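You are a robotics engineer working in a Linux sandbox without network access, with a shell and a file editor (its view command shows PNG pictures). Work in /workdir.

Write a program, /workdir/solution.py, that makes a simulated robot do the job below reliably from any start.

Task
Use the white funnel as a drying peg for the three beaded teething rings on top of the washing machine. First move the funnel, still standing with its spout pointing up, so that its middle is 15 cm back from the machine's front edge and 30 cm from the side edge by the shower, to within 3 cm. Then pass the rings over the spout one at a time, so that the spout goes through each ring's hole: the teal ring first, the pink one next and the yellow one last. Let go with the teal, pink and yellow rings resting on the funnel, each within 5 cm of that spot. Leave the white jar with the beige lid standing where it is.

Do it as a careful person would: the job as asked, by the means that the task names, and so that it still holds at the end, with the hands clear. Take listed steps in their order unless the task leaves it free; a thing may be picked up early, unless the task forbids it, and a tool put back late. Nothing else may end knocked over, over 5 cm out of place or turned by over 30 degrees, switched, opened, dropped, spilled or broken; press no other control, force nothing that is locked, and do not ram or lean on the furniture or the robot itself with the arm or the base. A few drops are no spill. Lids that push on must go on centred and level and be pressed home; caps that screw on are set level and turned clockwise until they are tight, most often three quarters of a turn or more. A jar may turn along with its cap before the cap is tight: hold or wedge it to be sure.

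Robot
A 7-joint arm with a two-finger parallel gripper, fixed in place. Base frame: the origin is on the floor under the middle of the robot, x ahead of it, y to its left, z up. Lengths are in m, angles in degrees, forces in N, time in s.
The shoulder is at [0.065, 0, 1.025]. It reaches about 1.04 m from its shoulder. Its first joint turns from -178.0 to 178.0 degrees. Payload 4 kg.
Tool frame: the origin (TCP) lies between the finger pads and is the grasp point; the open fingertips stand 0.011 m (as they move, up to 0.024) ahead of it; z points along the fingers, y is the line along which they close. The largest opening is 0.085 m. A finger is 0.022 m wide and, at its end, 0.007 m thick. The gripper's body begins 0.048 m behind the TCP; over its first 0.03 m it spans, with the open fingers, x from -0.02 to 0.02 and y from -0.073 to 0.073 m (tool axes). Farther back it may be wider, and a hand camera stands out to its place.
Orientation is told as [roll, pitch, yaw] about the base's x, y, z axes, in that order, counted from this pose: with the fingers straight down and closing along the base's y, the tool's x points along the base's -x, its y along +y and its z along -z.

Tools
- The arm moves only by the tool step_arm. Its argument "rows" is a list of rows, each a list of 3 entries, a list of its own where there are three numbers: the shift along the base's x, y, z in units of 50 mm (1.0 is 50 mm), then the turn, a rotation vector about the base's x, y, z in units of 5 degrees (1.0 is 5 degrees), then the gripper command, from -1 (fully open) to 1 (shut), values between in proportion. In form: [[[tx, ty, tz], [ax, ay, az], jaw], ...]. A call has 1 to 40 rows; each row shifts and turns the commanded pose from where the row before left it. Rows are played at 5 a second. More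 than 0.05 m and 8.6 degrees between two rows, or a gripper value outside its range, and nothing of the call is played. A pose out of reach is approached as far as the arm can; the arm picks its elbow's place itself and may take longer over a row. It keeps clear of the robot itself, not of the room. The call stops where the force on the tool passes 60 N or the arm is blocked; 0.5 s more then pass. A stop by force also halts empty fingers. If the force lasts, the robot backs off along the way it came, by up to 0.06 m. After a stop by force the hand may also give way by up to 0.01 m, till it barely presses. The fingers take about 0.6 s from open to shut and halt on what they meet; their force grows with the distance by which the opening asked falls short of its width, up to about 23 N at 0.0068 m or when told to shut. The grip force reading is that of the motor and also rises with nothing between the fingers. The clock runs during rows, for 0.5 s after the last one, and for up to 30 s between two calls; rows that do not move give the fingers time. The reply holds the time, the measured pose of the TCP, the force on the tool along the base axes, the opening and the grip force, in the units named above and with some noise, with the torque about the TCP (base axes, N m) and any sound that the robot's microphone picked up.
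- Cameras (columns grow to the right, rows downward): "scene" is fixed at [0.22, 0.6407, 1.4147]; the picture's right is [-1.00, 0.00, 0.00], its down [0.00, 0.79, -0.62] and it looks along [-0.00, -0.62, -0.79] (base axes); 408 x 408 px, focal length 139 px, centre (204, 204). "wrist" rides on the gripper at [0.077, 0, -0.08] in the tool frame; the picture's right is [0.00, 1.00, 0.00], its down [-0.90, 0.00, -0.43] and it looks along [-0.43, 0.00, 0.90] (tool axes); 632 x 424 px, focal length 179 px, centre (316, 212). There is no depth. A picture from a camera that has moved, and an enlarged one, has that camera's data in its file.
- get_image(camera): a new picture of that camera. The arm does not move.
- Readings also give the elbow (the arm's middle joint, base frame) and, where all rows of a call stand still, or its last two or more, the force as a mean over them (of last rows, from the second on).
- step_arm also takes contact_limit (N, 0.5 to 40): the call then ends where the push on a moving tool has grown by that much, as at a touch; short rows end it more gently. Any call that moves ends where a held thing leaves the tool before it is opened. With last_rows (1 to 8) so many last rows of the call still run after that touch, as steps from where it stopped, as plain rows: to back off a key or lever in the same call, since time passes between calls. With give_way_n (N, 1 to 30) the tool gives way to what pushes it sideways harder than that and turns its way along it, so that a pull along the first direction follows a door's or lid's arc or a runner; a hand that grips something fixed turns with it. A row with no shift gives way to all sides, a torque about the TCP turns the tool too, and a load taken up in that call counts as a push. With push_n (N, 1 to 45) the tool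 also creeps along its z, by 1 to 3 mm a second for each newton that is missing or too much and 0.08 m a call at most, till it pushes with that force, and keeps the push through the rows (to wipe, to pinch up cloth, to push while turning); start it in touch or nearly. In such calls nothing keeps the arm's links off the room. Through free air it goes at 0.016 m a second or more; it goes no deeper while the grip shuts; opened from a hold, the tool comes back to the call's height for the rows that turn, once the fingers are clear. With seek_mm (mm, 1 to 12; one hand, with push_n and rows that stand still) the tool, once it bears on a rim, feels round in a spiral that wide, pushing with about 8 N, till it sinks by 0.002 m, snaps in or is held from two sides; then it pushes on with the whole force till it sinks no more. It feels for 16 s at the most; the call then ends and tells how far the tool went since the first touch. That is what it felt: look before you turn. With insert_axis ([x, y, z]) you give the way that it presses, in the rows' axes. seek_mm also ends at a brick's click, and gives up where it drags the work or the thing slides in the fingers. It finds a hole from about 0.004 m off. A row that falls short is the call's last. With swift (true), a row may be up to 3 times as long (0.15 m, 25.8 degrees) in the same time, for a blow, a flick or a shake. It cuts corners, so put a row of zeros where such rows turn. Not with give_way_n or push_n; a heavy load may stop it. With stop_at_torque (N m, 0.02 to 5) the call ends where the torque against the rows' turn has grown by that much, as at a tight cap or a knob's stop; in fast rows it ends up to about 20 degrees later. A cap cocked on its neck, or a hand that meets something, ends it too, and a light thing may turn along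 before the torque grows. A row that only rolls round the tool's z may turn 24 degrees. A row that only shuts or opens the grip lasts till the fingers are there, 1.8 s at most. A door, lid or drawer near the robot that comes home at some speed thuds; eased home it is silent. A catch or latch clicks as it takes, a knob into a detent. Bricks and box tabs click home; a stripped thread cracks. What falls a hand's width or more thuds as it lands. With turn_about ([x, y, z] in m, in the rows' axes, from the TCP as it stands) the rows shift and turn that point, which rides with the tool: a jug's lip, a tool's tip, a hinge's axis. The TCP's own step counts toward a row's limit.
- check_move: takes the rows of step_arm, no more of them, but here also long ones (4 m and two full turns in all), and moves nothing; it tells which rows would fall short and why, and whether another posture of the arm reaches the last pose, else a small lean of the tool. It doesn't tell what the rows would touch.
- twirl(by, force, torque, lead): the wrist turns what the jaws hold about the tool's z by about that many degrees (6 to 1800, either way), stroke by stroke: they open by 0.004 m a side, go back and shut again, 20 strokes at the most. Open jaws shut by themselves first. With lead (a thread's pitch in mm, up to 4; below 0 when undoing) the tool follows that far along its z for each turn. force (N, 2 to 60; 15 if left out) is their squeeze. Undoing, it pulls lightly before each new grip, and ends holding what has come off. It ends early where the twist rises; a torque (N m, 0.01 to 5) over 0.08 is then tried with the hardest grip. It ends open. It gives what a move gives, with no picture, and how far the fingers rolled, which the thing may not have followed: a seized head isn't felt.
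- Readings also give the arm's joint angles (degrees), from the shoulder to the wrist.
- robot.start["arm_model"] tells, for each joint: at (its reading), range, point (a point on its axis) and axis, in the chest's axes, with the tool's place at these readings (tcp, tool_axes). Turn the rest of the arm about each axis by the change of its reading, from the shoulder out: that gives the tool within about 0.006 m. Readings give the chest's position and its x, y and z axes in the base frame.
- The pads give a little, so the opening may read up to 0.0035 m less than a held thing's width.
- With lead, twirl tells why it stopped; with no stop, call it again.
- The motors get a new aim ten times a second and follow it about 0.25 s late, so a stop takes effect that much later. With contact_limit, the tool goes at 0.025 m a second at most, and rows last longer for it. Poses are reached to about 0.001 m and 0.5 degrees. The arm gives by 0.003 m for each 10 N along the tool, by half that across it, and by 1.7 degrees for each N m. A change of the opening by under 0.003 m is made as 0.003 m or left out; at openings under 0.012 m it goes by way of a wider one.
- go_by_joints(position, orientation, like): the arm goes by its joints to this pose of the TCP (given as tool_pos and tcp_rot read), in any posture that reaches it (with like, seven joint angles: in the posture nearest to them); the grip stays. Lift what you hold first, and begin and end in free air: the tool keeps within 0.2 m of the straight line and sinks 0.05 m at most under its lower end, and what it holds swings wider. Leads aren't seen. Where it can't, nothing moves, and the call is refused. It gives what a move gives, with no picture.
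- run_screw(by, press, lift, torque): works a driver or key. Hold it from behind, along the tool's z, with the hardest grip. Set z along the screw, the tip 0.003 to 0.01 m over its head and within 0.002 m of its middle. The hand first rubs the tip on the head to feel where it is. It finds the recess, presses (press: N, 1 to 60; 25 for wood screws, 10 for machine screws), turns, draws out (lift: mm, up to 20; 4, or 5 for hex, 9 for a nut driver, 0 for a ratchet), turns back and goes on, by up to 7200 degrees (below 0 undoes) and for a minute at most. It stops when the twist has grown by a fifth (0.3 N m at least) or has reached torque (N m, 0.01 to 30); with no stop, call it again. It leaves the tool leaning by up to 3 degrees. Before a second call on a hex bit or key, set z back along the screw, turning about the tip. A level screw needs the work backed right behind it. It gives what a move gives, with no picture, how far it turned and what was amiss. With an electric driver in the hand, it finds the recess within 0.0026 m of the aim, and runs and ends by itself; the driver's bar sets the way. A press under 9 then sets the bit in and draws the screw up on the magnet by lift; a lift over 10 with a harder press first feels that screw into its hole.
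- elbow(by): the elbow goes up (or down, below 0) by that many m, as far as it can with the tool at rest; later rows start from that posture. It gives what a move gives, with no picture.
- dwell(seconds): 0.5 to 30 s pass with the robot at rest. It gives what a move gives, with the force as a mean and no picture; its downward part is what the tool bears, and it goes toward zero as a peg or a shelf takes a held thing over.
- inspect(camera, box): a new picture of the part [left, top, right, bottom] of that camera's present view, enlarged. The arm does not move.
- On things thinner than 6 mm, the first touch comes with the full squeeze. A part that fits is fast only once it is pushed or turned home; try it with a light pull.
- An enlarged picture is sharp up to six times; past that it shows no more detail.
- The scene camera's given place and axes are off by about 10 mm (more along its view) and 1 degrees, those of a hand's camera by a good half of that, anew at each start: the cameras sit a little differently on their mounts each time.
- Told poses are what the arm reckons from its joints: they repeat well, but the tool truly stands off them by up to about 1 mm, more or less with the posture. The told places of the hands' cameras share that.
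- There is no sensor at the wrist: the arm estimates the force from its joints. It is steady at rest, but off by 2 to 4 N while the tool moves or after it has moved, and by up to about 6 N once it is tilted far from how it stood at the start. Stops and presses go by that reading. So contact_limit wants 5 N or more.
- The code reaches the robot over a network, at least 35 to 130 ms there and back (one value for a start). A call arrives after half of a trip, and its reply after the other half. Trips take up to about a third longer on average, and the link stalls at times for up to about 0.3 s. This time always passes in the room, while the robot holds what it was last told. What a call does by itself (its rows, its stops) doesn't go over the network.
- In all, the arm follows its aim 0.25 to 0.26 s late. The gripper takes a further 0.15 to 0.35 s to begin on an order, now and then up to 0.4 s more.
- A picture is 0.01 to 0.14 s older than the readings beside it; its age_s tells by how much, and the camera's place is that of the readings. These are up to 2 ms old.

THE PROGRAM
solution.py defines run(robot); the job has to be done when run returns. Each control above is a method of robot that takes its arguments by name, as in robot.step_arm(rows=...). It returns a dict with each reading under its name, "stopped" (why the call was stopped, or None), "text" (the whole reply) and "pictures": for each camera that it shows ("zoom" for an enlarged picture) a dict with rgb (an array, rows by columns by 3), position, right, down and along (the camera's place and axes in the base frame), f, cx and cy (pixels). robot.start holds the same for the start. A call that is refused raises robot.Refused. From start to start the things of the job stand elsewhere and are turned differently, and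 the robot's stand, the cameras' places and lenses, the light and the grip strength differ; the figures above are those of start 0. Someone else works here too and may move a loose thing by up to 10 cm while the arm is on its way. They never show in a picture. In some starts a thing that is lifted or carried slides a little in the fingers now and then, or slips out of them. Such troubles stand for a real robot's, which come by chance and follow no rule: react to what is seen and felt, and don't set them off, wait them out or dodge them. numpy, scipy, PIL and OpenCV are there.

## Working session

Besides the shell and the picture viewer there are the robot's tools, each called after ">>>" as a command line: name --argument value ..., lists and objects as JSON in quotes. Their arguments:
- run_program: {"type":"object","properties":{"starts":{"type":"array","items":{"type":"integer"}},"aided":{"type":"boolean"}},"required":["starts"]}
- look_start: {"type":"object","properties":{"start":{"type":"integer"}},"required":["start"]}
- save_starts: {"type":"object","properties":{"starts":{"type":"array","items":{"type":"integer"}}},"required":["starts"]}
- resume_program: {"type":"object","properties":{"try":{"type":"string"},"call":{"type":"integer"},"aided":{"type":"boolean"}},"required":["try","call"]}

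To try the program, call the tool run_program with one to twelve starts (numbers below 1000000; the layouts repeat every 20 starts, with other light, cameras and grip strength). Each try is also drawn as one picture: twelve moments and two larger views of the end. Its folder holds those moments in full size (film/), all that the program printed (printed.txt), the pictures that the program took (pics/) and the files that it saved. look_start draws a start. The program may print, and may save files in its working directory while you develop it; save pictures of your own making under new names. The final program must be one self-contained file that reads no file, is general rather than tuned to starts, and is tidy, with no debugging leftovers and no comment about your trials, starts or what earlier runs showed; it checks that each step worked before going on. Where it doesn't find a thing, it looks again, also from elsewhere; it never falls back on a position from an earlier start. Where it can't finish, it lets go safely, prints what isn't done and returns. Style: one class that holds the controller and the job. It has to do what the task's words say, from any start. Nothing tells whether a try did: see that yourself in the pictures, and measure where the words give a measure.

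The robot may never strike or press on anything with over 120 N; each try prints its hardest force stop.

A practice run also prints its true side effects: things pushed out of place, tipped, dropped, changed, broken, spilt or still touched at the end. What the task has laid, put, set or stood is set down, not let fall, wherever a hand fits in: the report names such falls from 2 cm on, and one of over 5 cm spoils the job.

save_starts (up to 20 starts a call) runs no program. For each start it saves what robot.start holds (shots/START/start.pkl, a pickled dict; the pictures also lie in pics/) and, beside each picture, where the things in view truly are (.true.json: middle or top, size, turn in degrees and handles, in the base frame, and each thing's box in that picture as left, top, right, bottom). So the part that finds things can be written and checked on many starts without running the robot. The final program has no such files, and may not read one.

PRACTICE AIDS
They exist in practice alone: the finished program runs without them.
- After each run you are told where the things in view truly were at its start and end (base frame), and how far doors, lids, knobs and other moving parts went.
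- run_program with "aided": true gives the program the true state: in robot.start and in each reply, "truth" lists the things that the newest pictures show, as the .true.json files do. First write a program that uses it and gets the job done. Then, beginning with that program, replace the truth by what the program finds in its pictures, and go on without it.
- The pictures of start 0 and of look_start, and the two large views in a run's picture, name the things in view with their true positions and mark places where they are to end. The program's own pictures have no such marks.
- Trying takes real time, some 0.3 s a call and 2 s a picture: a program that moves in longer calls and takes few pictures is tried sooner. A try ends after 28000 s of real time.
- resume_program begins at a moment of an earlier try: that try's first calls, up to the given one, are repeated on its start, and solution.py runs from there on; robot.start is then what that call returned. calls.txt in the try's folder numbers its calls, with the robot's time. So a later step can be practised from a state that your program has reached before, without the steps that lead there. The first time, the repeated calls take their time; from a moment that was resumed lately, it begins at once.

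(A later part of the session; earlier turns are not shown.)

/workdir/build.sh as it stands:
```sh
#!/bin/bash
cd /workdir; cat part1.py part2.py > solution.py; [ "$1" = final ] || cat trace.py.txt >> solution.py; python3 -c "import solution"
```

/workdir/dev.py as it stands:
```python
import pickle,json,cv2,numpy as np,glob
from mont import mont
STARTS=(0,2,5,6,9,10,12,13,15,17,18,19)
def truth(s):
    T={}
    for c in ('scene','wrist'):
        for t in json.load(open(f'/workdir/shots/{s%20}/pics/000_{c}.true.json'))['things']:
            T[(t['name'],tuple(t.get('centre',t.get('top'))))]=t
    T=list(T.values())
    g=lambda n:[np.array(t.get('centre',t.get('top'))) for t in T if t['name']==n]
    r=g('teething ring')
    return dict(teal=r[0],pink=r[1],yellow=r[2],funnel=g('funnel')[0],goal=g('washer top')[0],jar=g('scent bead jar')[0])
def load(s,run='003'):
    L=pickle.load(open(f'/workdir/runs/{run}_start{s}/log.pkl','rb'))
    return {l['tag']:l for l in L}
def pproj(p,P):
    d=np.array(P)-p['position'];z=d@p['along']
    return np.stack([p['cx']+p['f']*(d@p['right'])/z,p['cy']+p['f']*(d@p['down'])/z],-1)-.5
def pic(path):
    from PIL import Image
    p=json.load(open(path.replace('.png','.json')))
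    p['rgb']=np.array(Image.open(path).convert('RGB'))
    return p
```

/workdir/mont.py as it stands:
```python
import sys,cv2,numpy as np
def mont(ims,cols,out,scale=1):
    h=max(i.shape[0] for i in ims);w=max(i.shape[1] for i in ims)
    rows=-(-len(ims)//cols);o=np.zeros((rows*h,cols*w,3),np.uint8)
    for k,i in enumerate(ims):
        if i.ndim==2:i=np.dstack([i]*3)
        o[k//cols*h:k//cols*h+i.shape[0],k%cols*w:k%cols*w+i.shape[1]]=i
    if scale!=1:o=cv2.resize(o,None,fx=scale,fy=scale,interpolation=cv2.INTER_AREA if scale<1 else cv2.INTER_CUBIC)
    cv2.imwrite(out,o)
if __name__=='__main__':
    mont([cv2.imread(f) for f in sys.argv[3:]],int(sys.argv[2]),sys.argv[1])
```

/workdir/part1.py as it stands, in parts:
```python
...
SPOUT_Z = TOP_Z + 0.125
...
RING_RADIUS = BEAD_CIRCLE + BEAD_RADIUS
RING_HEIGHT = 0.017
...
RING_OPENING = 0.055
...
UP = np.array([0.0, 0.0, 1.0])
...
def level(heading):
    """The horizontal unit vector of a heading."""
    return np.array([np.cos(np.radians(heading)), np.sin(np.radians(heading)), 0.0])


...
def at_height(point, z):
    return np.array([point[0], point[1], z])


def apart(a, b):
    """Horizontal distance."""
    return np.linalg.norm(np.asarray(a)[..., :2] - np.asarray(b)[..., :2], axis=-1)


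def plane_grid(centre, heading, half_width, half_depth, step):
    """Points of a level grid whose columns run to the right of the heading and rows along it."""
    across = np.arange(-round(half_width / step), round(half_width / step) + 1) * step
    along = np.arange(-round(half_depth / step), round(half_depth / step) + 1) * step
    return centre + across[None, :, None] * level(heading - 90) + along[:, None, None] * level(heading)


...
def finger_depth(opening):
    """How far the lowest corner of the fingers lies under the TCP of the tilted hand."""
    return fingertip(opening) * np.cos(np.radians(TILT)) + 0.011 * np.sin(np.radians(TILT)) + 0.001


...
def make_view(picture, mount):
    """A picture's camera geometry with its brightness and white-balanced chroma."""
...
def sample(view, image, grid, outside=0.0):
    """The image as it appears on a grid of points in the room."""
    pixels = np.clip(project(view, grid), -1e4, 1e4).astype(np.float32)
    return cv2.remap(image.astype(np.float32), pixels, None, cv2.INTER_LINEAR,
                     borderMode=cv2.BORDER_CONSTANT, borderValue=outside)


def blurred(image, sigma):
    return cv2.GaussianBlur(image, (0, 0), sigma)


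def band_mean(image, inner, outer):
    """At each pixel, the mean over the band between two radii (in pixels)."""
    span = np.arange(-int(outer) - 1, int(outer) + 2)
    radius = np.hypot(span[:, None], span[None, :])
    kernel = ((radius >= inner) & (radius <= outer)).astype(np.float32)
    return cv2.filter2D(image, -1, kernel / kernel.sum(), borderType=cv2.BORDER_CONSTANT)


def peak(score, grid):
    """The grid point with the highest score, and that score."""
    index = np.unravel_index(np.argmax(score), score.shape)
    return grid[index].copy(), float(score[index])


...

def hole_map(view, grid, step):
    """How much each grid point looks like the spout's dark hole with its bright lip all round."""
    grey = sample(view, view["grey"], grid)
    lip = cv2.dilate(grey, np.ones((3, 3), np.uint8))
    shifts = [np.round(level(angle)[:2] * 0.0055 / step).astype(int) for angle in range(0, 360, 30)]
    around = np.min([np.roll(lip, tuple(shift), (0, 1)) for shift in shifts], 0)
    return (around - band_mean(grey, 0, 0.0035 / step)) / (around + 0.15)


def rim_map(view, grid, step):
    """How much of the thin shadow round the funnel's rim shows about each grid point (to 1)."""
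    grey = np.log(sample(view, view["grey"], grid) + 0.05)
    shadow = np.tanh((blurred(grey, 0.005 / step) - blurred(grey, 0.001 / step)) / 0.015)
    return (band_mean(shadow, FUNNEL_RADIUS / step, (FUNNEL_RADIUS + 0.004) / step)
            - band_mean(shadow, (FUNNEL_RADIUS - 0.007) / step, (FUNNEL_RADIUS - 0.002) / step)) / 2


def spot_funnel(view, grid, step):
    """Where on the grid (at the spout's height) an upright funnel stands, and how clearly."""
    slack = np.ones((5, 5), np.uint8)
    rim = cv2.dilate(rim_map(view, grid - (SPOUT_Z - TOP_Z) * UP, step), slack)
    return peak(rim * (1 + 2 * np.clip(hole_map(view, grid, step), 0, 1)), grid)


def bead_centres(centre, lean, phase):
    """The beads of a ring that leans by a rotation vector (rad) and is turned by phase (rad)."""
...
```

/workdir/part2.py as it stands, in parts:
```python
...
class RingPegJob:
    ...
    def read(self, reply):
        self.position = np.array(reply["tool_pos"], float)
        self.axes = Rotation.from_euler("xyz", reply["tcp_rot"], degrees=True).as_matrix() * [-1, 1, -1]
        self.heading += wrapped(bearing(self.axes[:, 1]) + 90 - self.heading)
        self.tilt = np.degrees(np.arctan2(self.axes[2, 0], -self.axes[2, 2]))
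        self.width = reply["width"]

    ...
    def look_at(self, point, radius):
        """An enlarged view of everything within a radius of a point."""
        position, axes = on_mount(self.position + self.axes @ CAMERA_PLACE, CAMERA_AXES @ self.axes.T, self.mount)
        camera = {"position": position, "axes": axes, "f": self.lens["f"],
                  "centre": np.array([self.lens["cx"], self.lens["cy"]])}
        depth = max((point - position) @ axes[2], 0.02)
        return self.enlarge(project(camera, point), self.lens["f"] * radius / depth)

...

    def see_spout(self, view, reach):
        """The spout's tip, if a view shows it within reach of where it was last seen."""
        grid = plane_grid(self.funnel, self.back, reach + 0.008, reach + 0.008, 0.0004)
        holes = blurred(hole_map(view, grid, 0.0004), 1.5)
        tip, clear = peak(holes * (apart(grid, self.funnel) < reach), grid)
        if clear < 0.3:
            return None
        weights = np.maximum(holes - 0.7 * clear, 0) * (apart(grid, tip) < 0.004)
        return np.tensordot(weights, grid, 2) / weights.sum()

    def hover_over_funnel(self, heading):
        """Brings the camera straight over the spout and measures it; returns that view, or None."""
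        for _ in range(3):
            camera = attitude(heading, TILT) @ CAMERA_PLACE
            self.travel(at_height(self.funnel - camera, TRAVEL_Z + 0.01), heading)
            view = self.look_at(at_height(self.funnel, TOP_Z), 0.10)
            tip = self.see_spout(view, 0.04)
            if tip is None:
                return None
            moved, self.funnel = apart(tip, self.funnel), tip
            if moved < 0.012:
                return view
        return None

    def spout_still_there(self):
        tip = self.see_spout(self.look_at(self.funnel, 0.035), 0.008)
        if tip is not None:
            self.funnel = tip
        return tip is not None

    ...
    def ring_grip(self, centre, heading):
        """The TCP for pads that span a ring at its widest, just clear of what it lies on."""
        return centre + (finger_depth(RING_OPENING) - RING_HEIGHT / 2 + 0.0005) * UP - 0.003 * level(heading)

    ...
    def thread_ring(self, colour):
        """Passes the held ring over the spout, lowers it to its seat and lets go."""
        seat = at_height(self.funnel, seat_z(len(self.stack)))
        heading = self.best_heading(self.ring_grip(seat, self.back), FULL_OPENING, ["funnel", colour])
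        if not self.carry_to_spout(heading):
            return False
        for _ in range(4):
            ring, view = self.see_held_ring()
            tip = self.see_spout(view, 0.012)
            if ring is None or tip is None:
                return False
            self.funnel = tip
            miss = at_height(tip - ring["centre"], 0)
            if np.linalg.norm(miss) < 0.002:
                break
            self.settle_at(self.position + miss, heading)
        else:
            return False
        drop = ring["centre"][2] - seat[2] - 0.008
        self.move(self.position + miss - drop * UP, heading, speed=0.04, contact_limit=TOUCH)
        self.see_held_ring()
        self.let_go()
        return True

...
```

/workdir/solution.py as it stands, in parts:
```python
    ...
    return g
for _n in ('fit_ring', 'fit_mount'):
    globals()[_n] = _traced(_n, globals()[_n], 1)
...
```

```bash
cd /workdir && cat > tr.sh <<'EOF'
#!/bin/bash
# tr.sh run from to : compact trace
sed -n "${2:-1},${3:-\$}p" runs/$1*/trace.txt | awk '/^    truth/{if($0==last)next; last=$0} {print}' | sed -E 's/ j=\[[^]]*\]//; s/^(#[0-9]+) (inspect|get_image)$/\1/; s/; the commanded pose.*//' | cut -c1-230 | grep -vE '^#[0-9]+$'
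EOF
chmod +x tr.sh; ./tr.sh 007 18 190
```

```text
spot_funnel() -> ([0.5086, 0.2909, 0.975], 1.422)
survey() -> set()
best_heading() -> 36.49
#9 t=14.9 n=7 [0.473, 0.2632, 1.0469] [0.0, 20.1, -143.1] F[-0.5, -0.3, -0.5] w=0.0853 g=0.0  
    truth funn[0.508, 0.291, 0.912]/0 teet[0.292, 0.496, 0.858]/0 teet[0.472, 0.559, 0.858]/0 teet[0.39, 0.433, 0.858]/0
see_spout() -> [0.5078, 0.2916, 0.975]
note_things() -> {'teal', 'yellow', 'pink'}
funnel_target() -> ([0.4968, 0.3581, 0.975], 0.03521)
#12 t=16.9 n=6 [0.5045, 0.2895, 1.0146] [0.0, 20.1, -143.5] F[-0.6, -1.0, -1.1] w=0.0452 g=0.2  
see_spout() -> [0.508, 0.2917, 0.975]
#14 t=20.1 n=7c [0.5045, 0.2892, 0.9604] [0.0, 20.1, -143.5] F[-0.4, -0.2, 0.3] w=0.0452 g=0.1  
see_spout() -> [0.5079, 0.2918, 0.975]
#16 t=21.9 n=3 [0.5046, 0.2893, 0.9608] [0.0, 20.1, -143.5] F[-0.3, -0.2, 0.3] w=0.0172 g=36.3  
#17 t=23.0 n=3 [0.5045, 0.2893, 0.9608] [0.0, 20.1, -143.5] F[-0.2, -0.3, 0.1] w=0.0172 g=36.8  
funnel_route([0.4968, 0.3581, 0.975]) -> (0.008, [0.5024, 0.325, 0.975])
#18 t=24.0 n=2 [0.5046, 0.2893, 0.9676] [-0.3, 19.7, -143.7] F[-1.9, 0.0, -1.5] w=0.0172 g=36.7  
#19 t=25.4 n=4 [0.4995, 0.3229, 0.968] [-0.1, 20.1, -143.6] F[-0.6, 0.1, 0.1] w=0.0172 g=36.9  
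#20 t=26.7 n=4 [0.4936, 0.356, 0.9681] [0.2, 19.9, -143.5] F[-0.6, 0.1, -0.8] w=0.0172 g=36.8  
#21 t=27.9 n=3c [0.4938, 0.356, 0.9608] [0.1, 20.0, -143.6] F[-0.2, -0.6, 2.1] w=0.0172 g=36.3  
#22 t=29.5 n=3 [0.4932, 0.3557, 0.9602] [0.0, 20.0, -143.6] F[-1.5, -1.0, -0.1] w=0.0452 g=0.0  
#23 t=30.6 n=3 [0.4932, 0.3557, 0.9601] [0.0, 20.0, -143.6] F[-1.6, -1.0, -0.1] w=0.0452 g=0.0  
move_funnel() -> None
#24 t=32.0 n=4 [0.4936, 0.3554, 1.0376] [0.0, 20.1, -143.6] F[-0.8, -0.4, -1.1] w=0.0452 g=0.0  
#25 t=34.2 n=8 [0.3897, 0.2527, 1.179] [0.0, 20.2, -135.2] F[-1.4, -0.6, -0.5] w=0.0452 g=0.0  
    truth funn[0.497, 0.358, 0.912]/0 teet[0.292, 0.496, 0.858]/0 teet[0.472, 0.559, 0.858]/0 teet[0.39, 0.433, 0.858]/0
note_things() -> {'teal', 'jar', 'yellow', 'pink'}
spot_funnel() -> ([0.4975, 0.3589, 0.975], 1.347)
survey() -> set()
best_heading() -> 65.46
#28 t=37.3 n=11 [0.2847, 0.4789, 1.0372] [-0.1, 19.7, -114.8] F[-0.5, -1.1, -0.1] w=0.0853 g=0.1  
note_things() -> {'teal', 'yellow', 'pink'}
fit_ring(teal, [0.293, 0.4968, 0.8585]) -> {centre=[0.2924, 0.4962, 0.8616] share=1 s=1 r=0.009211 normal=[0.0001, -0.0213, 0.9998]}
best_heading() -> 53.38
#31 t=38.9 n=4 [0.2915, 0.4935, 1.0369] [0.1, 19.9, -126.2] F[-0.9, 0.0, -0.6] w=0.0853 g=0.1  
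#32 t=41.1 n=8 [0.2901, 0.4937, 0.9042] [0.1, 20.2, -126.5] F[-2.3, -0.1, -0.7] w=0.0853 g=0.2  
fit_ring(teal, [0.2924, 0.4962, 0.8585]) -> {centre=[0.2922, 0.4962, 0.8612] share=1 s=1 r=0.009249 normal=[-0.001, -0.0103, 0.9999]}
#34 t=42.2 n=2 [0.2908, 0.4936, 0.8926] [0.1, 20.3, -126.5] F[-0.2, -0.9, -0.4] w=0.0853 g=0.1  
#35 t=43.9 n=5c [0.2903, 0.4934, 0.8739] [-0.1, 20.0, -126.9] F[-0.3, -0.5, -2.0] w=0.0853 g=0.1  
#36 t=45.6 n=3 [0.2905, 0.4939, 0.8767] [-0.3, 20.1, -127.0] F[-0.8, -2.1, 3.2] w=0.0549 g=8.2  
#37 t=46.8 n=3 [0.2906, 0.494, 0.8767] [-0.3, 20.1, -127.0] F[-0.7, -1.7, 3.0] w=0.0549 g=8.5  
#38 t=48.2 n=4 [0.2901, 0.4943, 0.8994] [0.1, 19.7, -126.9] F[-0.3, -0.2, -1.0] w=0.0549 g=7.9  
    truth funn[0.497, 0.358, 0.912]/0 teet[0.293, 0.497, 0.881]/1 teet[0.472, 0.559, 0.858]/0 teet[0.39, 0.433, 0.858]/0
fit_ring(teal, [0.2919, 0.4967, 0.8836], [0.7993, -0.6009, 0.0016], 0.7971) -> {centre=[0.2929, 0.4977, 0.8847] share=0.8711 s=0.8086 r=0.009015 normal=[-0.1191, 0.0353, 0.9923]}
pick_ring(teal) -> True
best_heading() -> 39.65
#40 t=49.5 n=3 [0.3112, 0.4802, 0.8988] [-0.3, 20.0, -126.9] F[-0.3, -1.1, -1.4] w=0.0549 g=7.8  
#41 t=51.5 n=7 [0.3114, 0.4798, 1.0164] [0.0, 19.8, -126.7] F[-0.4, 0.3, -0.4] w=0.0549 g=7.8  
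#42 t=55.1 n=15 [0.4957, 0.3572, 1.0151] [0.3, 20.1, -139.9] F[-0.4, -0.4, 0.0] w=0.0549 g=7.5  
    truth funn[0.497, 0.358, 0.912]/0 teet[0.498, 0.359, 0.997]/1 teet[0.472, 0.559, 0.858]/0 teet[0.39, 0.433, 0.858]/0
fit_ring(teal, [0.498, 0.3591, 0.9993], [0.6427, -0.7661, 0.0049], 0.7971) -> {centre=[0.4988, 0.3602, 0.9998] share=0.8633 s=0.8053 r=0.008948 normal=[-0.1027, 0.07, 0.9922]}
see_spout() -> None
thread_ring(teal) -> False
fit_ring(teal, [0.498, 0.3591, 0.9993], [0.6427, -0.7661, 0.0049], 0.7971) -> {centre=[0.4987, 0.3602, 0.9998] share=0.8803 s=0.807 r=0.008964 normal=[-0.1073, 0.0744, 0.9914]}
free_place(teal) -> [0.5034, 0.2238, 0.8585]
best_heading() -> 26.94
#45 t=56.4 n=2 [0.4952, 0.357, 1.0373] [0.3, 20.1, -139.9] F[-1.0, 0.0, 0.3] w=0.0549 g=7.8  
#46 t=58.1 n=6 [0.5002, 0.2232, 1.0368] [-0.2, 20.2, -153.4] F[-0.5, 0.0, -1.4] w=0.0549 g=7.7  
#47 t=60.3 n=8 [0.5015, 0.2225, 0.9062] [-0.1, 19.9, -153.3] F[0.4, -0.4, -0.9] w=0.0549 g=7.5  
#48 t=62.4 n=6c [0.5001, 0.2219, 0.8765] [-0.1, 20.0, -153.3] F[-0.2, 0.2, 0.2] w=0.0549 g=8.1  
#49 t=64.2 n=3 [0.5001, 0.2218, 0.8765] [-0.1, 20.0, -153.3] F[-0.6, 0.3, 0.0] w=0.0853 g=0.1  
#50 t=65.4 n=3 [0.5001, 0.2218, 0.8765] [-0.2, 20.0, -153.3] F[-0.7, 0.3, 0.0] w=0.0853 g=0.0  
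lay_ring_down() -> None
#51 t=67.4 n=7 [0.5004, 0.2214, 1.0366] [0.2, 20.0, -153.2] F[0.8, 0.5, 1.1] w=0.0853 g=0.1  
#52 t=69.1 n=6 [0.4573, 0.3389, 1.0474] [0.3, 19.9, -153.1] F[-1.4, -0.3, -0.2] w=0.0853 g=0.0  
    truth funn[0.497, 0.358, 0.912]/0 teet[0.504, 0.223, 0.858]/0 teet[0.472, 0.559, 0.858]/0 teet[0.39, 0.433, 0.858]/0
see_spout() -> [0.4972, 0.3584, 0.975]
fit_ring(teal, [0.4972, 0.3584, 0.908]) -> None
ring_is_seated(teal) -> False
#54 t=71.2 n=7 [0.3907, 0.2523, 1.1797] [-0.3, 20.1, -135.5] F[-0.5, -0.5, -1.2] w=0.0853 g=0.0  
note_things() -> {'teal', 'jar', 'yellow', 'pink'}
spot_funnel() -> ([0.4975, 0.3589, 0.975], 1.304)
survey() -> set()
best_heading() -> 26.9
#57 t=73.5 n=7 [0.4847, 0.214, 1.0371] [0.0, 20.1, -153.2] F[0.4, -0.9, -0.6] w=0.0853 g=0.0  
note_things() -> {'teal', 'yellow', 'pink'}
fit_ring(teal, [0.5041, 0.2245, 0.8585]) -> {centre=[0.5041, 0.2235, 0.8619] share=1 s=1 r=0.009206 normal=[-0.0024, -0.0045, 1.0]}
best_heading() -> 26.98
#60 t=74.8 n=2 [0.5015, 0.2223, 1.0368] [0.0, 19.8, -152.8] F[-0.6, -0.2, -0.1] w=0.0853 g=0.1  
#61 t=77.0 n=8 [0.5012, 0.2219, 0.9041] [0.2, 20.1, -153.2] F[0.0, -0.7, 0.2] w=0.0853 g=0.0  
fit_ring(teal, [0.5041, 0.2235, 0.8585]) -> {centre=[0.504, 0.2237, 0.8614] share=1 s=1 r=0.009223 normal=[-0.015, -0.0066, 0.9999]}
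#63 t=78.0 n=2 [0.5017, 0.2222, 0.8928] [0.0, 19.7, -152.7] F[0.1, 0.5, -0.7] w=0.0853 g=0.1  
#64 t=79.7 n=5c [0.5009, 0.223, 0.8744] [-0.3, 20.4, -153.3] F[-1.2, 0.2, 0.7] w=0.0853 g=0.1  
#65 t=81.5 n=3 [0.5012, 0.2228, 0.8765] [-0.3, 20.6, -153.3] F[-2.9, -1.1, 5.4] w=0.0551 g=7.2  
#66 t=82.7 n=3 [0.5012, 0.2228, 0.8765] [-0.3, 20.6, -153.3] F[-2.9, -1.1, 5.3] w=0.0551 g=7.4  
#67 t=84.0 n=4 [0.501, 0.223, 0.8991] [0.0, 19.9, -153.1] F[-0.5, -0.2, -2.4] w=0.0549 g=6.4  
    truth funn[0.497, 0.358, 0.912]/0 teet[0.504, 0.224, 0.881]/1 teet[0.472, 0.559, 0.858]/0 teet[0.39, 0.433, 0.858]/0
fit_ring(teal, [0.5037, 0.2244, 0.8833], [0.4524, -0.8918, 0.0], 0.7971) -> {centre=[0.5042, 0.2247, 0.8836] share=0.9828 s=0.8269 r=0.009102 normal=[-0.0667, 0.0914, 0.9936]}
pick_ring(teal) -> True
best_heading() -> 39.65
#69 t=85.3 n=3 [0.5009, 0.2472, 0.8985] [0.0, 19.9, -153.2] F[-0.7, -0.7, -0.1] w=0.0549 g=6.7  
#70 t=87.3 n=7 [0.5002, 0.2467, 1.0168] [0.0, 19.9, -153.2] F[-1.3, -0.1, 0.1] w=0.0549 g=6.9  
#71 t=89.7 n=8 [0.4955, 0.3579, 1.0155] [0.4, 20.1, -140.1] F[-0.9, -1.1, -0.9] w=0.0549 g=6.5  
    truth funn[0.497, 0.358, 0.912]/0 teet[0.498, 0.359, 0.997]/1 teet[0.472, 0.559, 0.858]/0 teet[0.39, 0.433, 0.858]/0
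fit_ring(teal, [0.4978, 0.3598, 0.9997], [0.6396, -0.7687, 0.0066], 0.7971) -> {centre=[0.4984, 0.3598, 1.0] share=0.9572 s=0.825 r=0.00902 normal=[-0.0724, 0.0676, 0.9951]}
see_spout() -> None
thread_ring(teal) -> False
fit_ring(teal, [0.4978, 0.3598, 0.9997], [0.6396, -0.7687, 0.0066], 0.7971) -> {centre=[0.4985, 0.3597, 1.0003] share=0.9483 s=0.8251 r=0.008978 normal=[-0.0639, 0.0565, 0.9964]}
free_place(teal) -> [0.5034, 0.2238, 0.8585]
best_heading() -> 26.94
#74 t=90.9 n=2 [0.4952, 0.3569, 1.0374] [-0.4, 20.0, -140.4] F[0.3, 0.7, -1.4] w=0.0549 g=6.5  
#75 t=92.7 n=6 [0.5009, 0.2227, 1.0368] [0.2, 20.0, -153.0] F[-0.5, 0.2, -1.0] w=0.0549 g=6.6  
#76 t=94.9 n=8 [0.5013, 0.2226, 0.9056] [0.2, 19.9, -153.0] F[-0.8, -0.6, -1.4] w=0.0549 g=6.2  
#77 t=97.0 n=6c [0.5005, 0.2223, 0.8766] [-0.3, 20.1, -153.3] F[0.4, -0.3, 0.0] w=0.0551 g=6.5  
#78 t=98.6 n=3 [0.5004, 0.2223, 0.8766] [-0.3, 20.1, -152.8] F[-0.5, -0.5, -1.0] w=0.0853 g=0.1  
#79 t=99.7 n=3 [0.5004, 0.2223, 0.8766] [-0.3, 20.1, -152.8] F[-0.4, -0.4, -0.9] w=0.0853 g=0.1  
lay_ring_down() -> None
#80 t=101.7 n=7 [0.5008, 0.2223, 1.0377] [0.0, 20.2, -153.2] F[-1.4, -0.2, -1.0] w=0.0853 g=0.0  
#81 t=103.5 n=6 [0.4569, 0.3385, 1.0463] [0.0, 19.9, -152.5] F[0.1, -0.1, -0.6] w=0.0853 g=0.0  
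    truth funn[0.497, 0.358, 0.912]/0 teet[0.503, 0.224, 0.858]/0 teet[0.472, 0.559, 0.858]/0 teet[0.39, 0.433, 0.858]/0
see_spout() -> [0.4969, 0.3582, 0.975]
fit_ring(teal, [0.4969, 0.3582, 0.908]) -> None
ring_is_seated(teal) -> False
#83 t=105.7 n=7 [0.3902, 0.2521, 1.1802] [0.0, 20.2, -134.9] F[-1.0, -0.3, -0.5] w=0.0853 g=0.0  
note_things() -> {'teal', 'jar', 'yellow', 'pink'}
spot_funnel() -> ([0.4975, 0.3589, 0.975], 1.328)
survey() -> set()
best_heading() -> 26.97
#86 t=108.0 n=7 [0.4871, 0.2145, 1.0375] [0.1, 19.9, -153.2] F[-0.4, -0.1, -0.7] w=0.0853 g=0.0  
note_things() -> {'teal', 'yellow', 'pink'}
fit_ring(teal, [0.5041, 0.2245, 0.8585]) -> {centre=[0.5033, 0.2241, 0.8615] share=1 s=1 r=0.009213 normal=[-0.0098, 0.0116, 0.9999]}
best_heading() -> 27.08
#89 t=109.3 n=2 [0.4998, 0.2233, 1.0362] [0.2, 19.9, -152.8] F[0.0, -0.2, 0.6] w=0.0853 g=0.1  
#90 t=111.5 n=8 [0.5011, 0.2227, 0.9048] [-0.2, 19.9, -152.9] F[-0.7, 0.4, -0.5] w=0.0853 g=0.0  
fit_ring(teal, [0.5033, 0.2241, 0.8585]) -> {centre=[0.5036, 0.2242, 0.8613] share=1 s=1 r=0.009245 normal=[-0.0125, -0.0077, 0.9999]}
#92 t=112.8 n=3 [0.5007, 0.2227, 0.8925] [-0.2, 19.8, -152.9] F[-1.0, -0.3, -0.3] w=0.0853 g=0.1  
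#93 t=114.4 n=5c [0.5012, 0.223, 0.8744] [0.0, 20.3, -153.3] F[-0.6, -0.1, 0.1] w=0.0853 g=0.2  
#94 t=116.4 n=3 [0.5012, 0.223, 0.8767] [0.1, 20.4, -153.2] F[-1.8, -0.2, 3.7] w=0.0549 g=7.5  
```

```bash
cd /workdir && cat > pp.py <<'EOF'
"""pp.py run out cols scale call... : montage of the pictures taken at the given call numbers"""
import sys,glob,re,os
from PIL import Image, ImageDraw
def pictures(run):
    d=glob.glob(f'/workdir/runs/{run}*')[0]
    calls=[int(l.split()[0]) for l in open(d+'/calls.txt') if l.split()[-1] in('inspect','get_image')]
    f=[x for x in sorted(glob.glob(d+'/pics/*.png'),key=lambda x:int(os.path.basename(x).split('_')[0])) if not os.path.basename(x).startswith('000')]
    return dict(zip(calls,f))
if __name__=='__main__':
    out,cols,scale=sys.argv[1],int(sys.argv[2]),float(sys.argv[3])
    ims=[]
    for a in sys.argv[4:]:
        if ':' in a: run,a=a.split(':'); P=pictures(run)
        im=Image.open(P[int(a)]).convert('RGB'); im=im.resize((int(632*scale),int(424*scale)),Image.LANCZOS); ImageDraw.Draw(im).text((3,3),f'{run} #{a}',fill=(255,0,0)); ims.append(im)
    w,h=ims[0].size
    M=Image.new('RGB',(w*cols,h*-(-len(ims)//cols)))
    for i,im in enumerate(ims): M.paste(im,(i%cols*w,i//cols*h))
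    M.save(out)
EOF
python3 pp.py v/a.png 2 1 007:13 15 39 43
```

```text
(no output)
```

View /workdir/v/a.png

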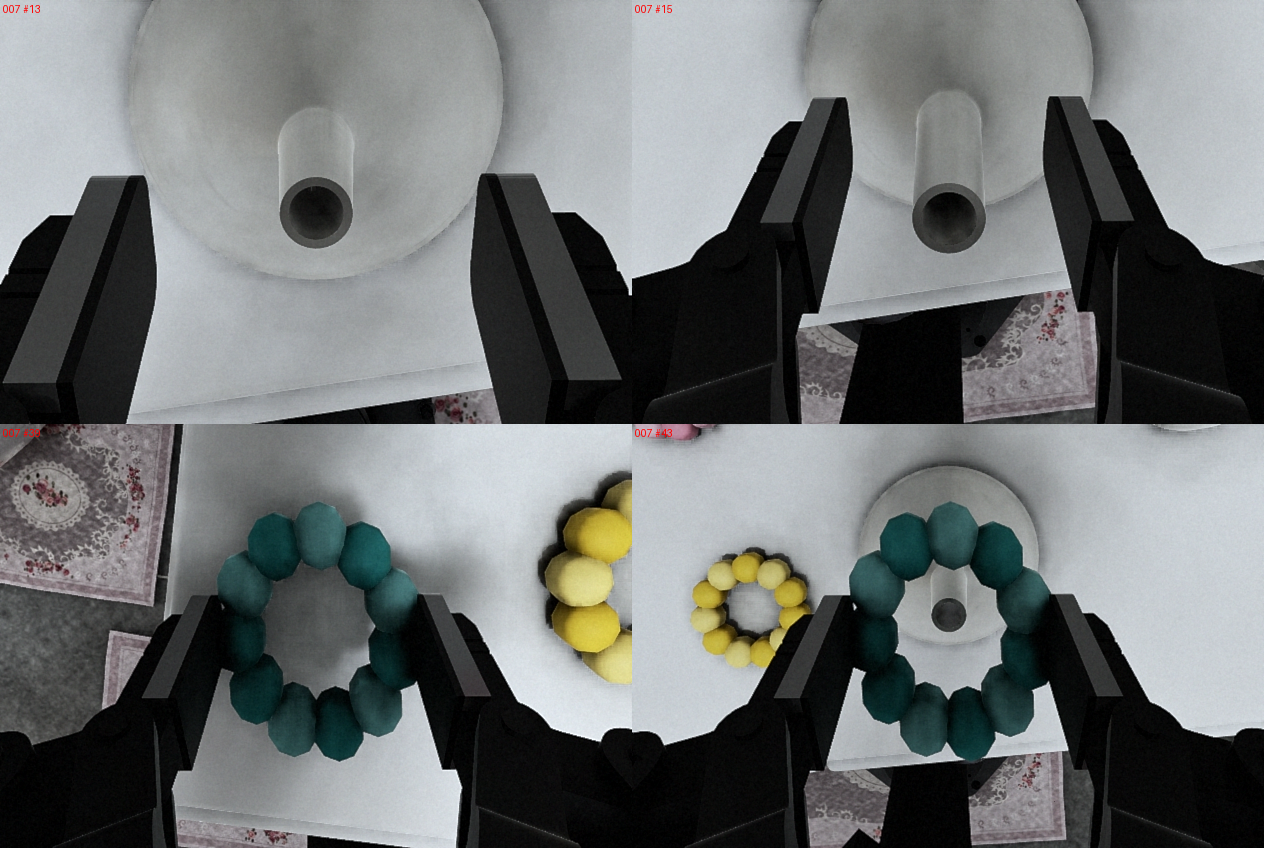

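```bash
cd /workdir && export OMP_NUM_THREADS=1 OPENBLAS_NUM_THREADS=1 && python3 - <<'EOF'
s=open('part1.py').read()
a=s.index('def hole_map('); b=s.index('def rim_map(')
s=s[:a]+'''def hole_map(view, grid, step):
    """How much each grid point looks like the spout's tip: a dark dot with brightness all round (to 1)."""
    grey = blurred(sample(view, view["grey"], grid), 0.0004 / step)

    def brightest(angle):
        shifts = np.round(np.outer([0.0062, 0.0074, 0.0086], level(angle)[:2]) / step).astype(int)
        return np.max([np.roll(grey, tuple(shift), (0, 1)) for shift in shifts], 0)

    around = np.min([brightest(angle) for angle in range(0, 360, 30)], 0)
    return (around - band_mean(grey, 0, 0.004 / step)) / (around + 0.15)


def spot_spout(view, near, reach):
    """The spout's tip, if the view shows it within reach of near."""
    step = 0.0004
    grid = plane_grid(near, 0, reach + 0.012, reach + 0.012, step)
    holes = blurred(hole_map(view, grid, step), 1.5)
    tip, clear = peak(holes * (apart(grid, near) < reach), grid)
    if clear < 0.25:
        return None
    weights = np.maximum(holes - 0.6 * clear, 0) * (apart(grid, tip) < 0.005)
    return np.tensordot(weights, grid, 2) / weights.sum(), clear


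'''+s[b:]
open('part1.py','w').write(s)
EOF
cat > t9.py <<'EOF'
from dev import *
from part1 import *
from pp import pictures
mount=np.array([0.001, 0.0002, 0.0057, -0.0033, -0.0005, -0.0076])
P=pictures('007')
for c,t in ((10,(.508,.291)),(13,(.508,.291)),(15,(.508,.291)),(43,(.497,.358)),(53,(.497,.358)),(72,(.497,.358))):
    v=make_view(pic(P[c]),mount); t=np.r_[t,SPOUT_Z]
    r=spot_spout(v,t+[.004,.003,0],.02); print(c, r and (np.round(r[0]-t,4),round(r[1],2)))
M=pickle.load(open('mounts.pkl','rb'))
for s in STARTS:
    L=load(s); T=truth(s); t=at_height(T['funnel'],SPOUT_Z)
    m=M[s] if not isinstance(M[s],tuple) else M[s][0]
    out=[]
    for tag in ('funtop_z',):
        v=make_view(L[tag],m[:6]); r=spot_spout(v,t+[.004,.003,0],.04); out.append(r and (np.round(r[0]-t,4),round(r[1],2)))
    print(s,out)
EOF
python3 t9.py; sed -n 1,40p t6.py
```

```text
10 (array([-0.0001,  0.0007, -0.    ]), 0.73)
13 (array([-0.0001,  0.0006,  0.    ]), 0.66)
15 (array([-0.0005,  0.0005, -0.    ]), 0.63)
43 (array([-0.    ,  0.0005, -0.    ]), 0.47)
53 (array([ 0.0002,  0.0003, -0.    ]), 0.74)
72 (array([-0.0003,  0.    ,  0.    ]), 0.46)
from dev import *
from part1 import *
import time
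S,J=pickle.load(open('grip.pkl','rb'));Z=np.zeros(6)
for s in STARTS:
    T=truth(s);L=load(s)
    if s==19:T['funnel']=np.array([.647,.342,.912])
    t=time.time();m,sh=fit_mount(make_view(L['cal_z']['pic'],Z));t1=time.time()-t
    o=f"{s} cal {((m-J[s][:6])[:3]*1e3).round(1)} {np.degrees((m-J[s][:6])[3:]).round(2)} {sh:.2f} {t1:.1f}s"
    front=T['goal']-.15*level(45)
    v=make_view(L['first']['pic'],Z);rc=(T['teal']+T['yellow'])/2
    az=bearing(rc-[.065,0,0])
    t=time.time();a=find_top(v,at_height(rc,TOP_Z),az+np.arange(-60,61,2.),.4,.005);t1=time.time()-t
    uv=lambda p:(1e3*np.array([p@level(-45),p@level(45)])).round().astype(int)
    o+=f" top1 {uv(a[0]-front)} {a[1]:.0f} {a[2]:.2f} {t1:.1f}s"
    v=make_view(L['survey']['pic'],m)
    t=time.time();a=find_top(v,a[0],a[1]+np.arange(-4,4.1,.5),.04,.002);t1=time.time()-t
    o+=f" top2 {uv(a[0]-front)} {a[1]:.1f} {a[2]:.2f}"
    print(o);o='    '
    for tag in ('survey','survey_z'):
        v=make_view(L[tag]['pic'],m);c=T['goal']+.02*level(45)
        for col in ORDER:
            p,sc=spot_ring(v,col,plane_grid(at_height(c,RING_Z),45,.31,.19,.002),.002);o+=f" {col[0]} {1e3*apart(p,T[col]):.0f} {sc:.2f}"
        p,sc=spot_lid(v,plane_grid(at_height(c,LID_Z),45,.33,.2,.002),.002);o+=f" jar {1e3*apart(p,T['jar']):.0f} {sc:.2f}"
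        g=plane_grid(at_height(c,SPOUT_Z),45,.35,.23,.001)
        t=time.time();p,sc=spot_funnel(v,g,.001);t1=time.time()-t
        h=np.clip(hole_map(v,g,.001),-.1,1);r=cv2.dilate(rim_map(v,g-.125*UP,.001),np.ones((5,5)));far=apart(g,T['funnel'])>.03
        o+=f" fun {1e3*apart(p,T['funnel']):.0f} {sc:.2f} (h {h[~far].max():.2f}/{h[far].max():.2f} r {r[~far].max():.2f}/{r[far].max():.2f} 2nd {(h+r)[far].max():.2f}) |"
    print(o)
L=load(3,'002');res,_=pickle.load(open('mounts.pkl','rb'));T=truth(3)
for i,c in enumerate(ORDER):
    v=make_view(L[f'ring{i}_z']['pic'],res[3][:6]);t=time.time();r=fit_ring(v,c,T[c]+[.004,.004,0]);print(r,T[c],time.time()-t)Traceback (most recent call last):
  File "/workdir/t9.py", line 15, in <module>
    v=make_view(L[tag],m[:6]); r=spot_spout(v,t+[.004,.003,0],.04); out.append(r and (np.round(r[0]-t,4),round(r[1],2)))
                       ~^^^^
KeyError: slice(None, 6, None)
```

```bash
cd /workdir && export OMP_NUM_THREADS=1 OPENBLAS_NUM_THREADS=1 && cat > t9.py <<'EOF'
from dev import *
from part1 import *
S,J=pickle.load(open('grip.pkl','rb'))
for s in STARTS:
    L=load(s); T=truth(s)
    if s==19:T['funnel']=np.array([.647,.342,.912])
    t=at_height(T['funnel'],SPOUT_Z); m=J[s][:6]
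    v=make_view(L['funtop_z']['pic'],m[:6]); r=spot_spout(v,t+[.004,.003,0],.04); o=f"{s} {r and (np.round(r[0]-t,4),round(r[1],2))}"
    for tag in ('survey_z',):
        v=make_view(L[tag]['pic'],m);c=T['goal']+.02*level(45)
        g=plane_grid(at_height(c,SPOUT_Z),45,.35,.215,.001)
        p,sc=spot_funnel(v,g,.001)
        h=np.clip(hole_map(v,g,.001),0,1);r=cv2.dilate(rim_map(v,g-.125*UP,.001),np.ones((5,5)));far=apart(g,T['funnel'])>.03
        o+=f" fun {1e3*apart(p,T['funnel']):.0f} {sc:.2f} (h {h[~far].max():.2f}/{h[far].max():.2f} r {r[~far].max():.2f}/{r[far].max():.2f} 2nd {(r*(1+2*h))[far].max():.2f})"
    print(o)
EOF
python3 t9.py
```

```text
0 (array([-0.0001, -0.0005, -0.    ]), 0.74) fun 1 1.48 (h 0.48/0.45 r 0.75/0.28 2nd 0.28)
2 (array([-0.0003,  0.0001,  0.    ]), 0.73) fun 1 0.78 (h 0.35/0.49 r 0.50/0.29 2nd 0.29)
5 (array([-0.    ,  0.0011, -0.    ]), 0.7) fun 1 1.02 (h 0.42/0.40 r 0.55/0.29 2nd 0.29)
6 (array([ 0.0007, -0.0007,  0.    ]), 0.72) fun 10 0.33 (h 0.05/0.42 r 0.33/0.26 2nd 0.29)
9 (array([ 0.0004,  0.    , -0.    ]), 0.73) fun 2 1.08 (h 0.50/0.46 r 0.54/0.29 2nd 0.29)
10 (array([-0.0005, -0.0004, -0.    ]), 0.7) fun 2 1.24 (h 0.50/0.41 r 0.62/0.26 2nd 0.26)
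12 (array([-0.    ,  0.0003,  0.    ]), 0.71) fun 1 1.04 (h 0.37/0.42 r 0.60/0.27 2nd 0.30)
13 (array([-0.0002, -0.0006,  0.    ]), 0.73) fun 2 0.86 (h 0.44/0.45 r 0.46/0.27 2nd 0.27)
15 (array([-0.    , -0.0002, -0.    ]), 0.71) fun 1 0.97 (h 0.44/0.42 r 0.51/0.28 2nd 0.28)
17 (array([-0.0002, -0.0005,  0.    ]), 0.72) fun 1 1.13 (h 0.57/0.47 r 0.54/0.33 2nd 0.33)
18 (array([-0.0002, -0.0002,  0.    ]), 0.72) fun 0 1.11 (h 0.47/0.21 r 0.59/0.30 2nd 0.30)
19 (array([-0.0062, -0.0115,  0.    ]), 0.43) fun 58 1.53 (h 0.01/0.54 r 0.10/0.73 2nd 1.53)
```

```bash
cd /workdir && export OMP_NUM_THREADS=1 OPENBLAS_NUM_THREADS=1 && python3 - <<'EOF'
from dev import *
mont([load(6)['survey_z']['pic']['rgb'],load(19)['funtop_z']['pic']['rgb']],2,'v/a.png',1)
s=open('part1.py').read()
s=s.replace("/ weights.sum(), clear","/ weights.sum()")
open('part1.py','w').write(s)
s=open('part2.py').read()
a=s.index('    def see_spout(');b=s.index('    def hover_over_funnel(')
s=s[:a]+s[b:]
s=s.replace("self.see_spout(view, 0.04)","spot_spout(view, self.funnel, 0.04)").replace("self.see_spout(self.look_at(self.funnel, 0.035), 0.008)","spot_spout(self.look_at(self.funnel, 0.035), self.funnel, 0.008)").replace("self.see_spout(view, 0.012)","spot_spout(view, self.funnel, 0.012)")
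s=s.replace("(finger_depth(RING_OPENING) - RING_HEIGHT / 2 + 0.0005)","(finger_depth(2 * RING_RADIUS) - RING_HEIGHT / 2 + 0.002)")
open('part2.py','w').write(s)
t=open('trace.py.txt').read()
t=t.replace("('fit_ring', 'fit_mount')","('fit_ring', 'fit_mount', 'spot_spout')")
open('trace.py.txt','w').write(t)
EOF
./build.sh; python3 -c "
from part1 import *
print(finger_depth(.074),finger_depth(.07),finger_depth(.055))"
```

```text
0.019170568911945123 0.020334221870279796 0.023828281351510168
```

View /workdir/v/a.png

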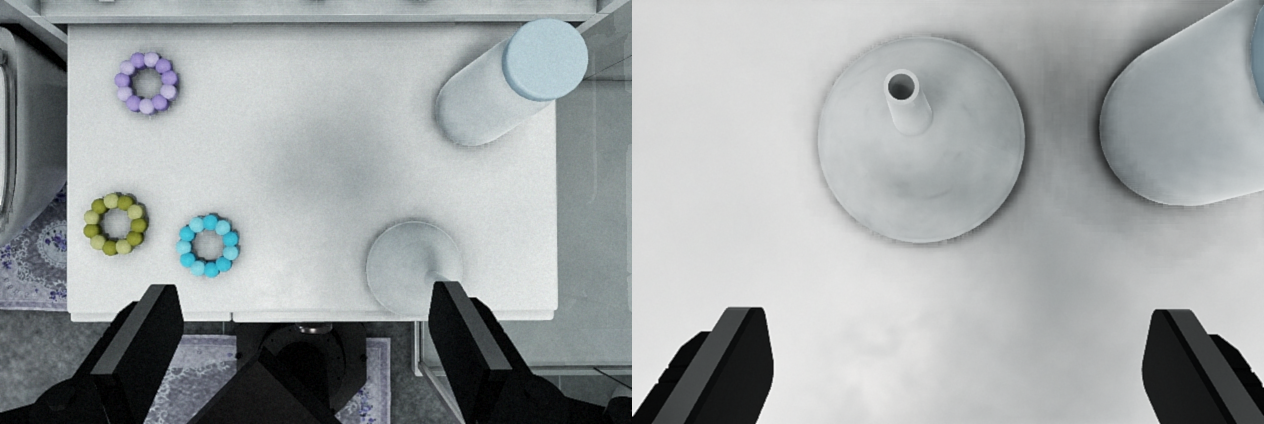

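>>> run_program --starts '[3]' --aided true

```text
start 3: the program ran to its end; ended at 317 s after 253 calls; force stops 0; side effects: teether was dropped, not set down; teething ring was let fall 6 cm into its place; picture: runs/008_start3/film.png
truly, at the start (base frame, m): funnel middle [0.508, 0.291, 0.912], turned -126.0 degrees; washer top top [0.5, 0.363, 0.85], turned -45.0 degrees; teething ring middle [0.292, 0.496, 0.858], turned -176.0 degrees; teething ring middle [0.472, 0.559, 0.858], turned -29.0 degrees; teething ring middle [0.39, 0.433, 0.858], turned -25.0 degrees; scent bead jar middle [0.684, 0.325, 0.917], turned 9.0 degrees
truly, at the end (base frame, m): funnel middle [0.496, 0.359, 0.912], turned -126.0 degrees; washer top top [0.5, 0.363, 0.85], turned -45.0 degrees; teething ring middle [0.497, 0.359, 0.918], turned 158.0 degrees; teething ring middle [0.497, 0.361, 0.935], turned -84.0 degrees; teething ring middle [0.52, 0.226, 0.858], turned -71.0 degrees; scent bead jar middle [0.684, 0.325, 0.917], turned 9.0 degrees; washer program dial middle [0.377, 0.24, 0.783], turned to 0.0 degrees (shut 0.0, open 310.0); jar lid middle [0.684, 0.325, 0.991], turned 9.0 degrees; detergent drawer middle [0.302, 0.464, 0.764], slid to 0.0 (shut 0.0, open 0.17); toilet roll middle [0.702, 0.552, 1.027], turned 53.0 degrees; toilet roll middle [0.615, 0.629, 1.027], turned -41.0 degrees; toilet roll middle [0.697, 0.55, 0.929], turned 6.0 degrees; toilet roll middle [0.78, 0.466, 1.027], turned 147.0 degrees; toilet roll middle [0.778, 0.467, 0.929], turned 100.0 degrees; toilet roll middle [0.618, 0.635, 0.929], turned -88.0 degrees
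truly, parts that move: washer program dial turns from 0 (shut) to 310 (open) degrees: 0 at the start, 0 to 0 on the way, 0 at the end; detergent drawer slides from 0 (shut) to 170 (open) mm: 0 at the start, 0 to 0 on the way, 0 at the end
```

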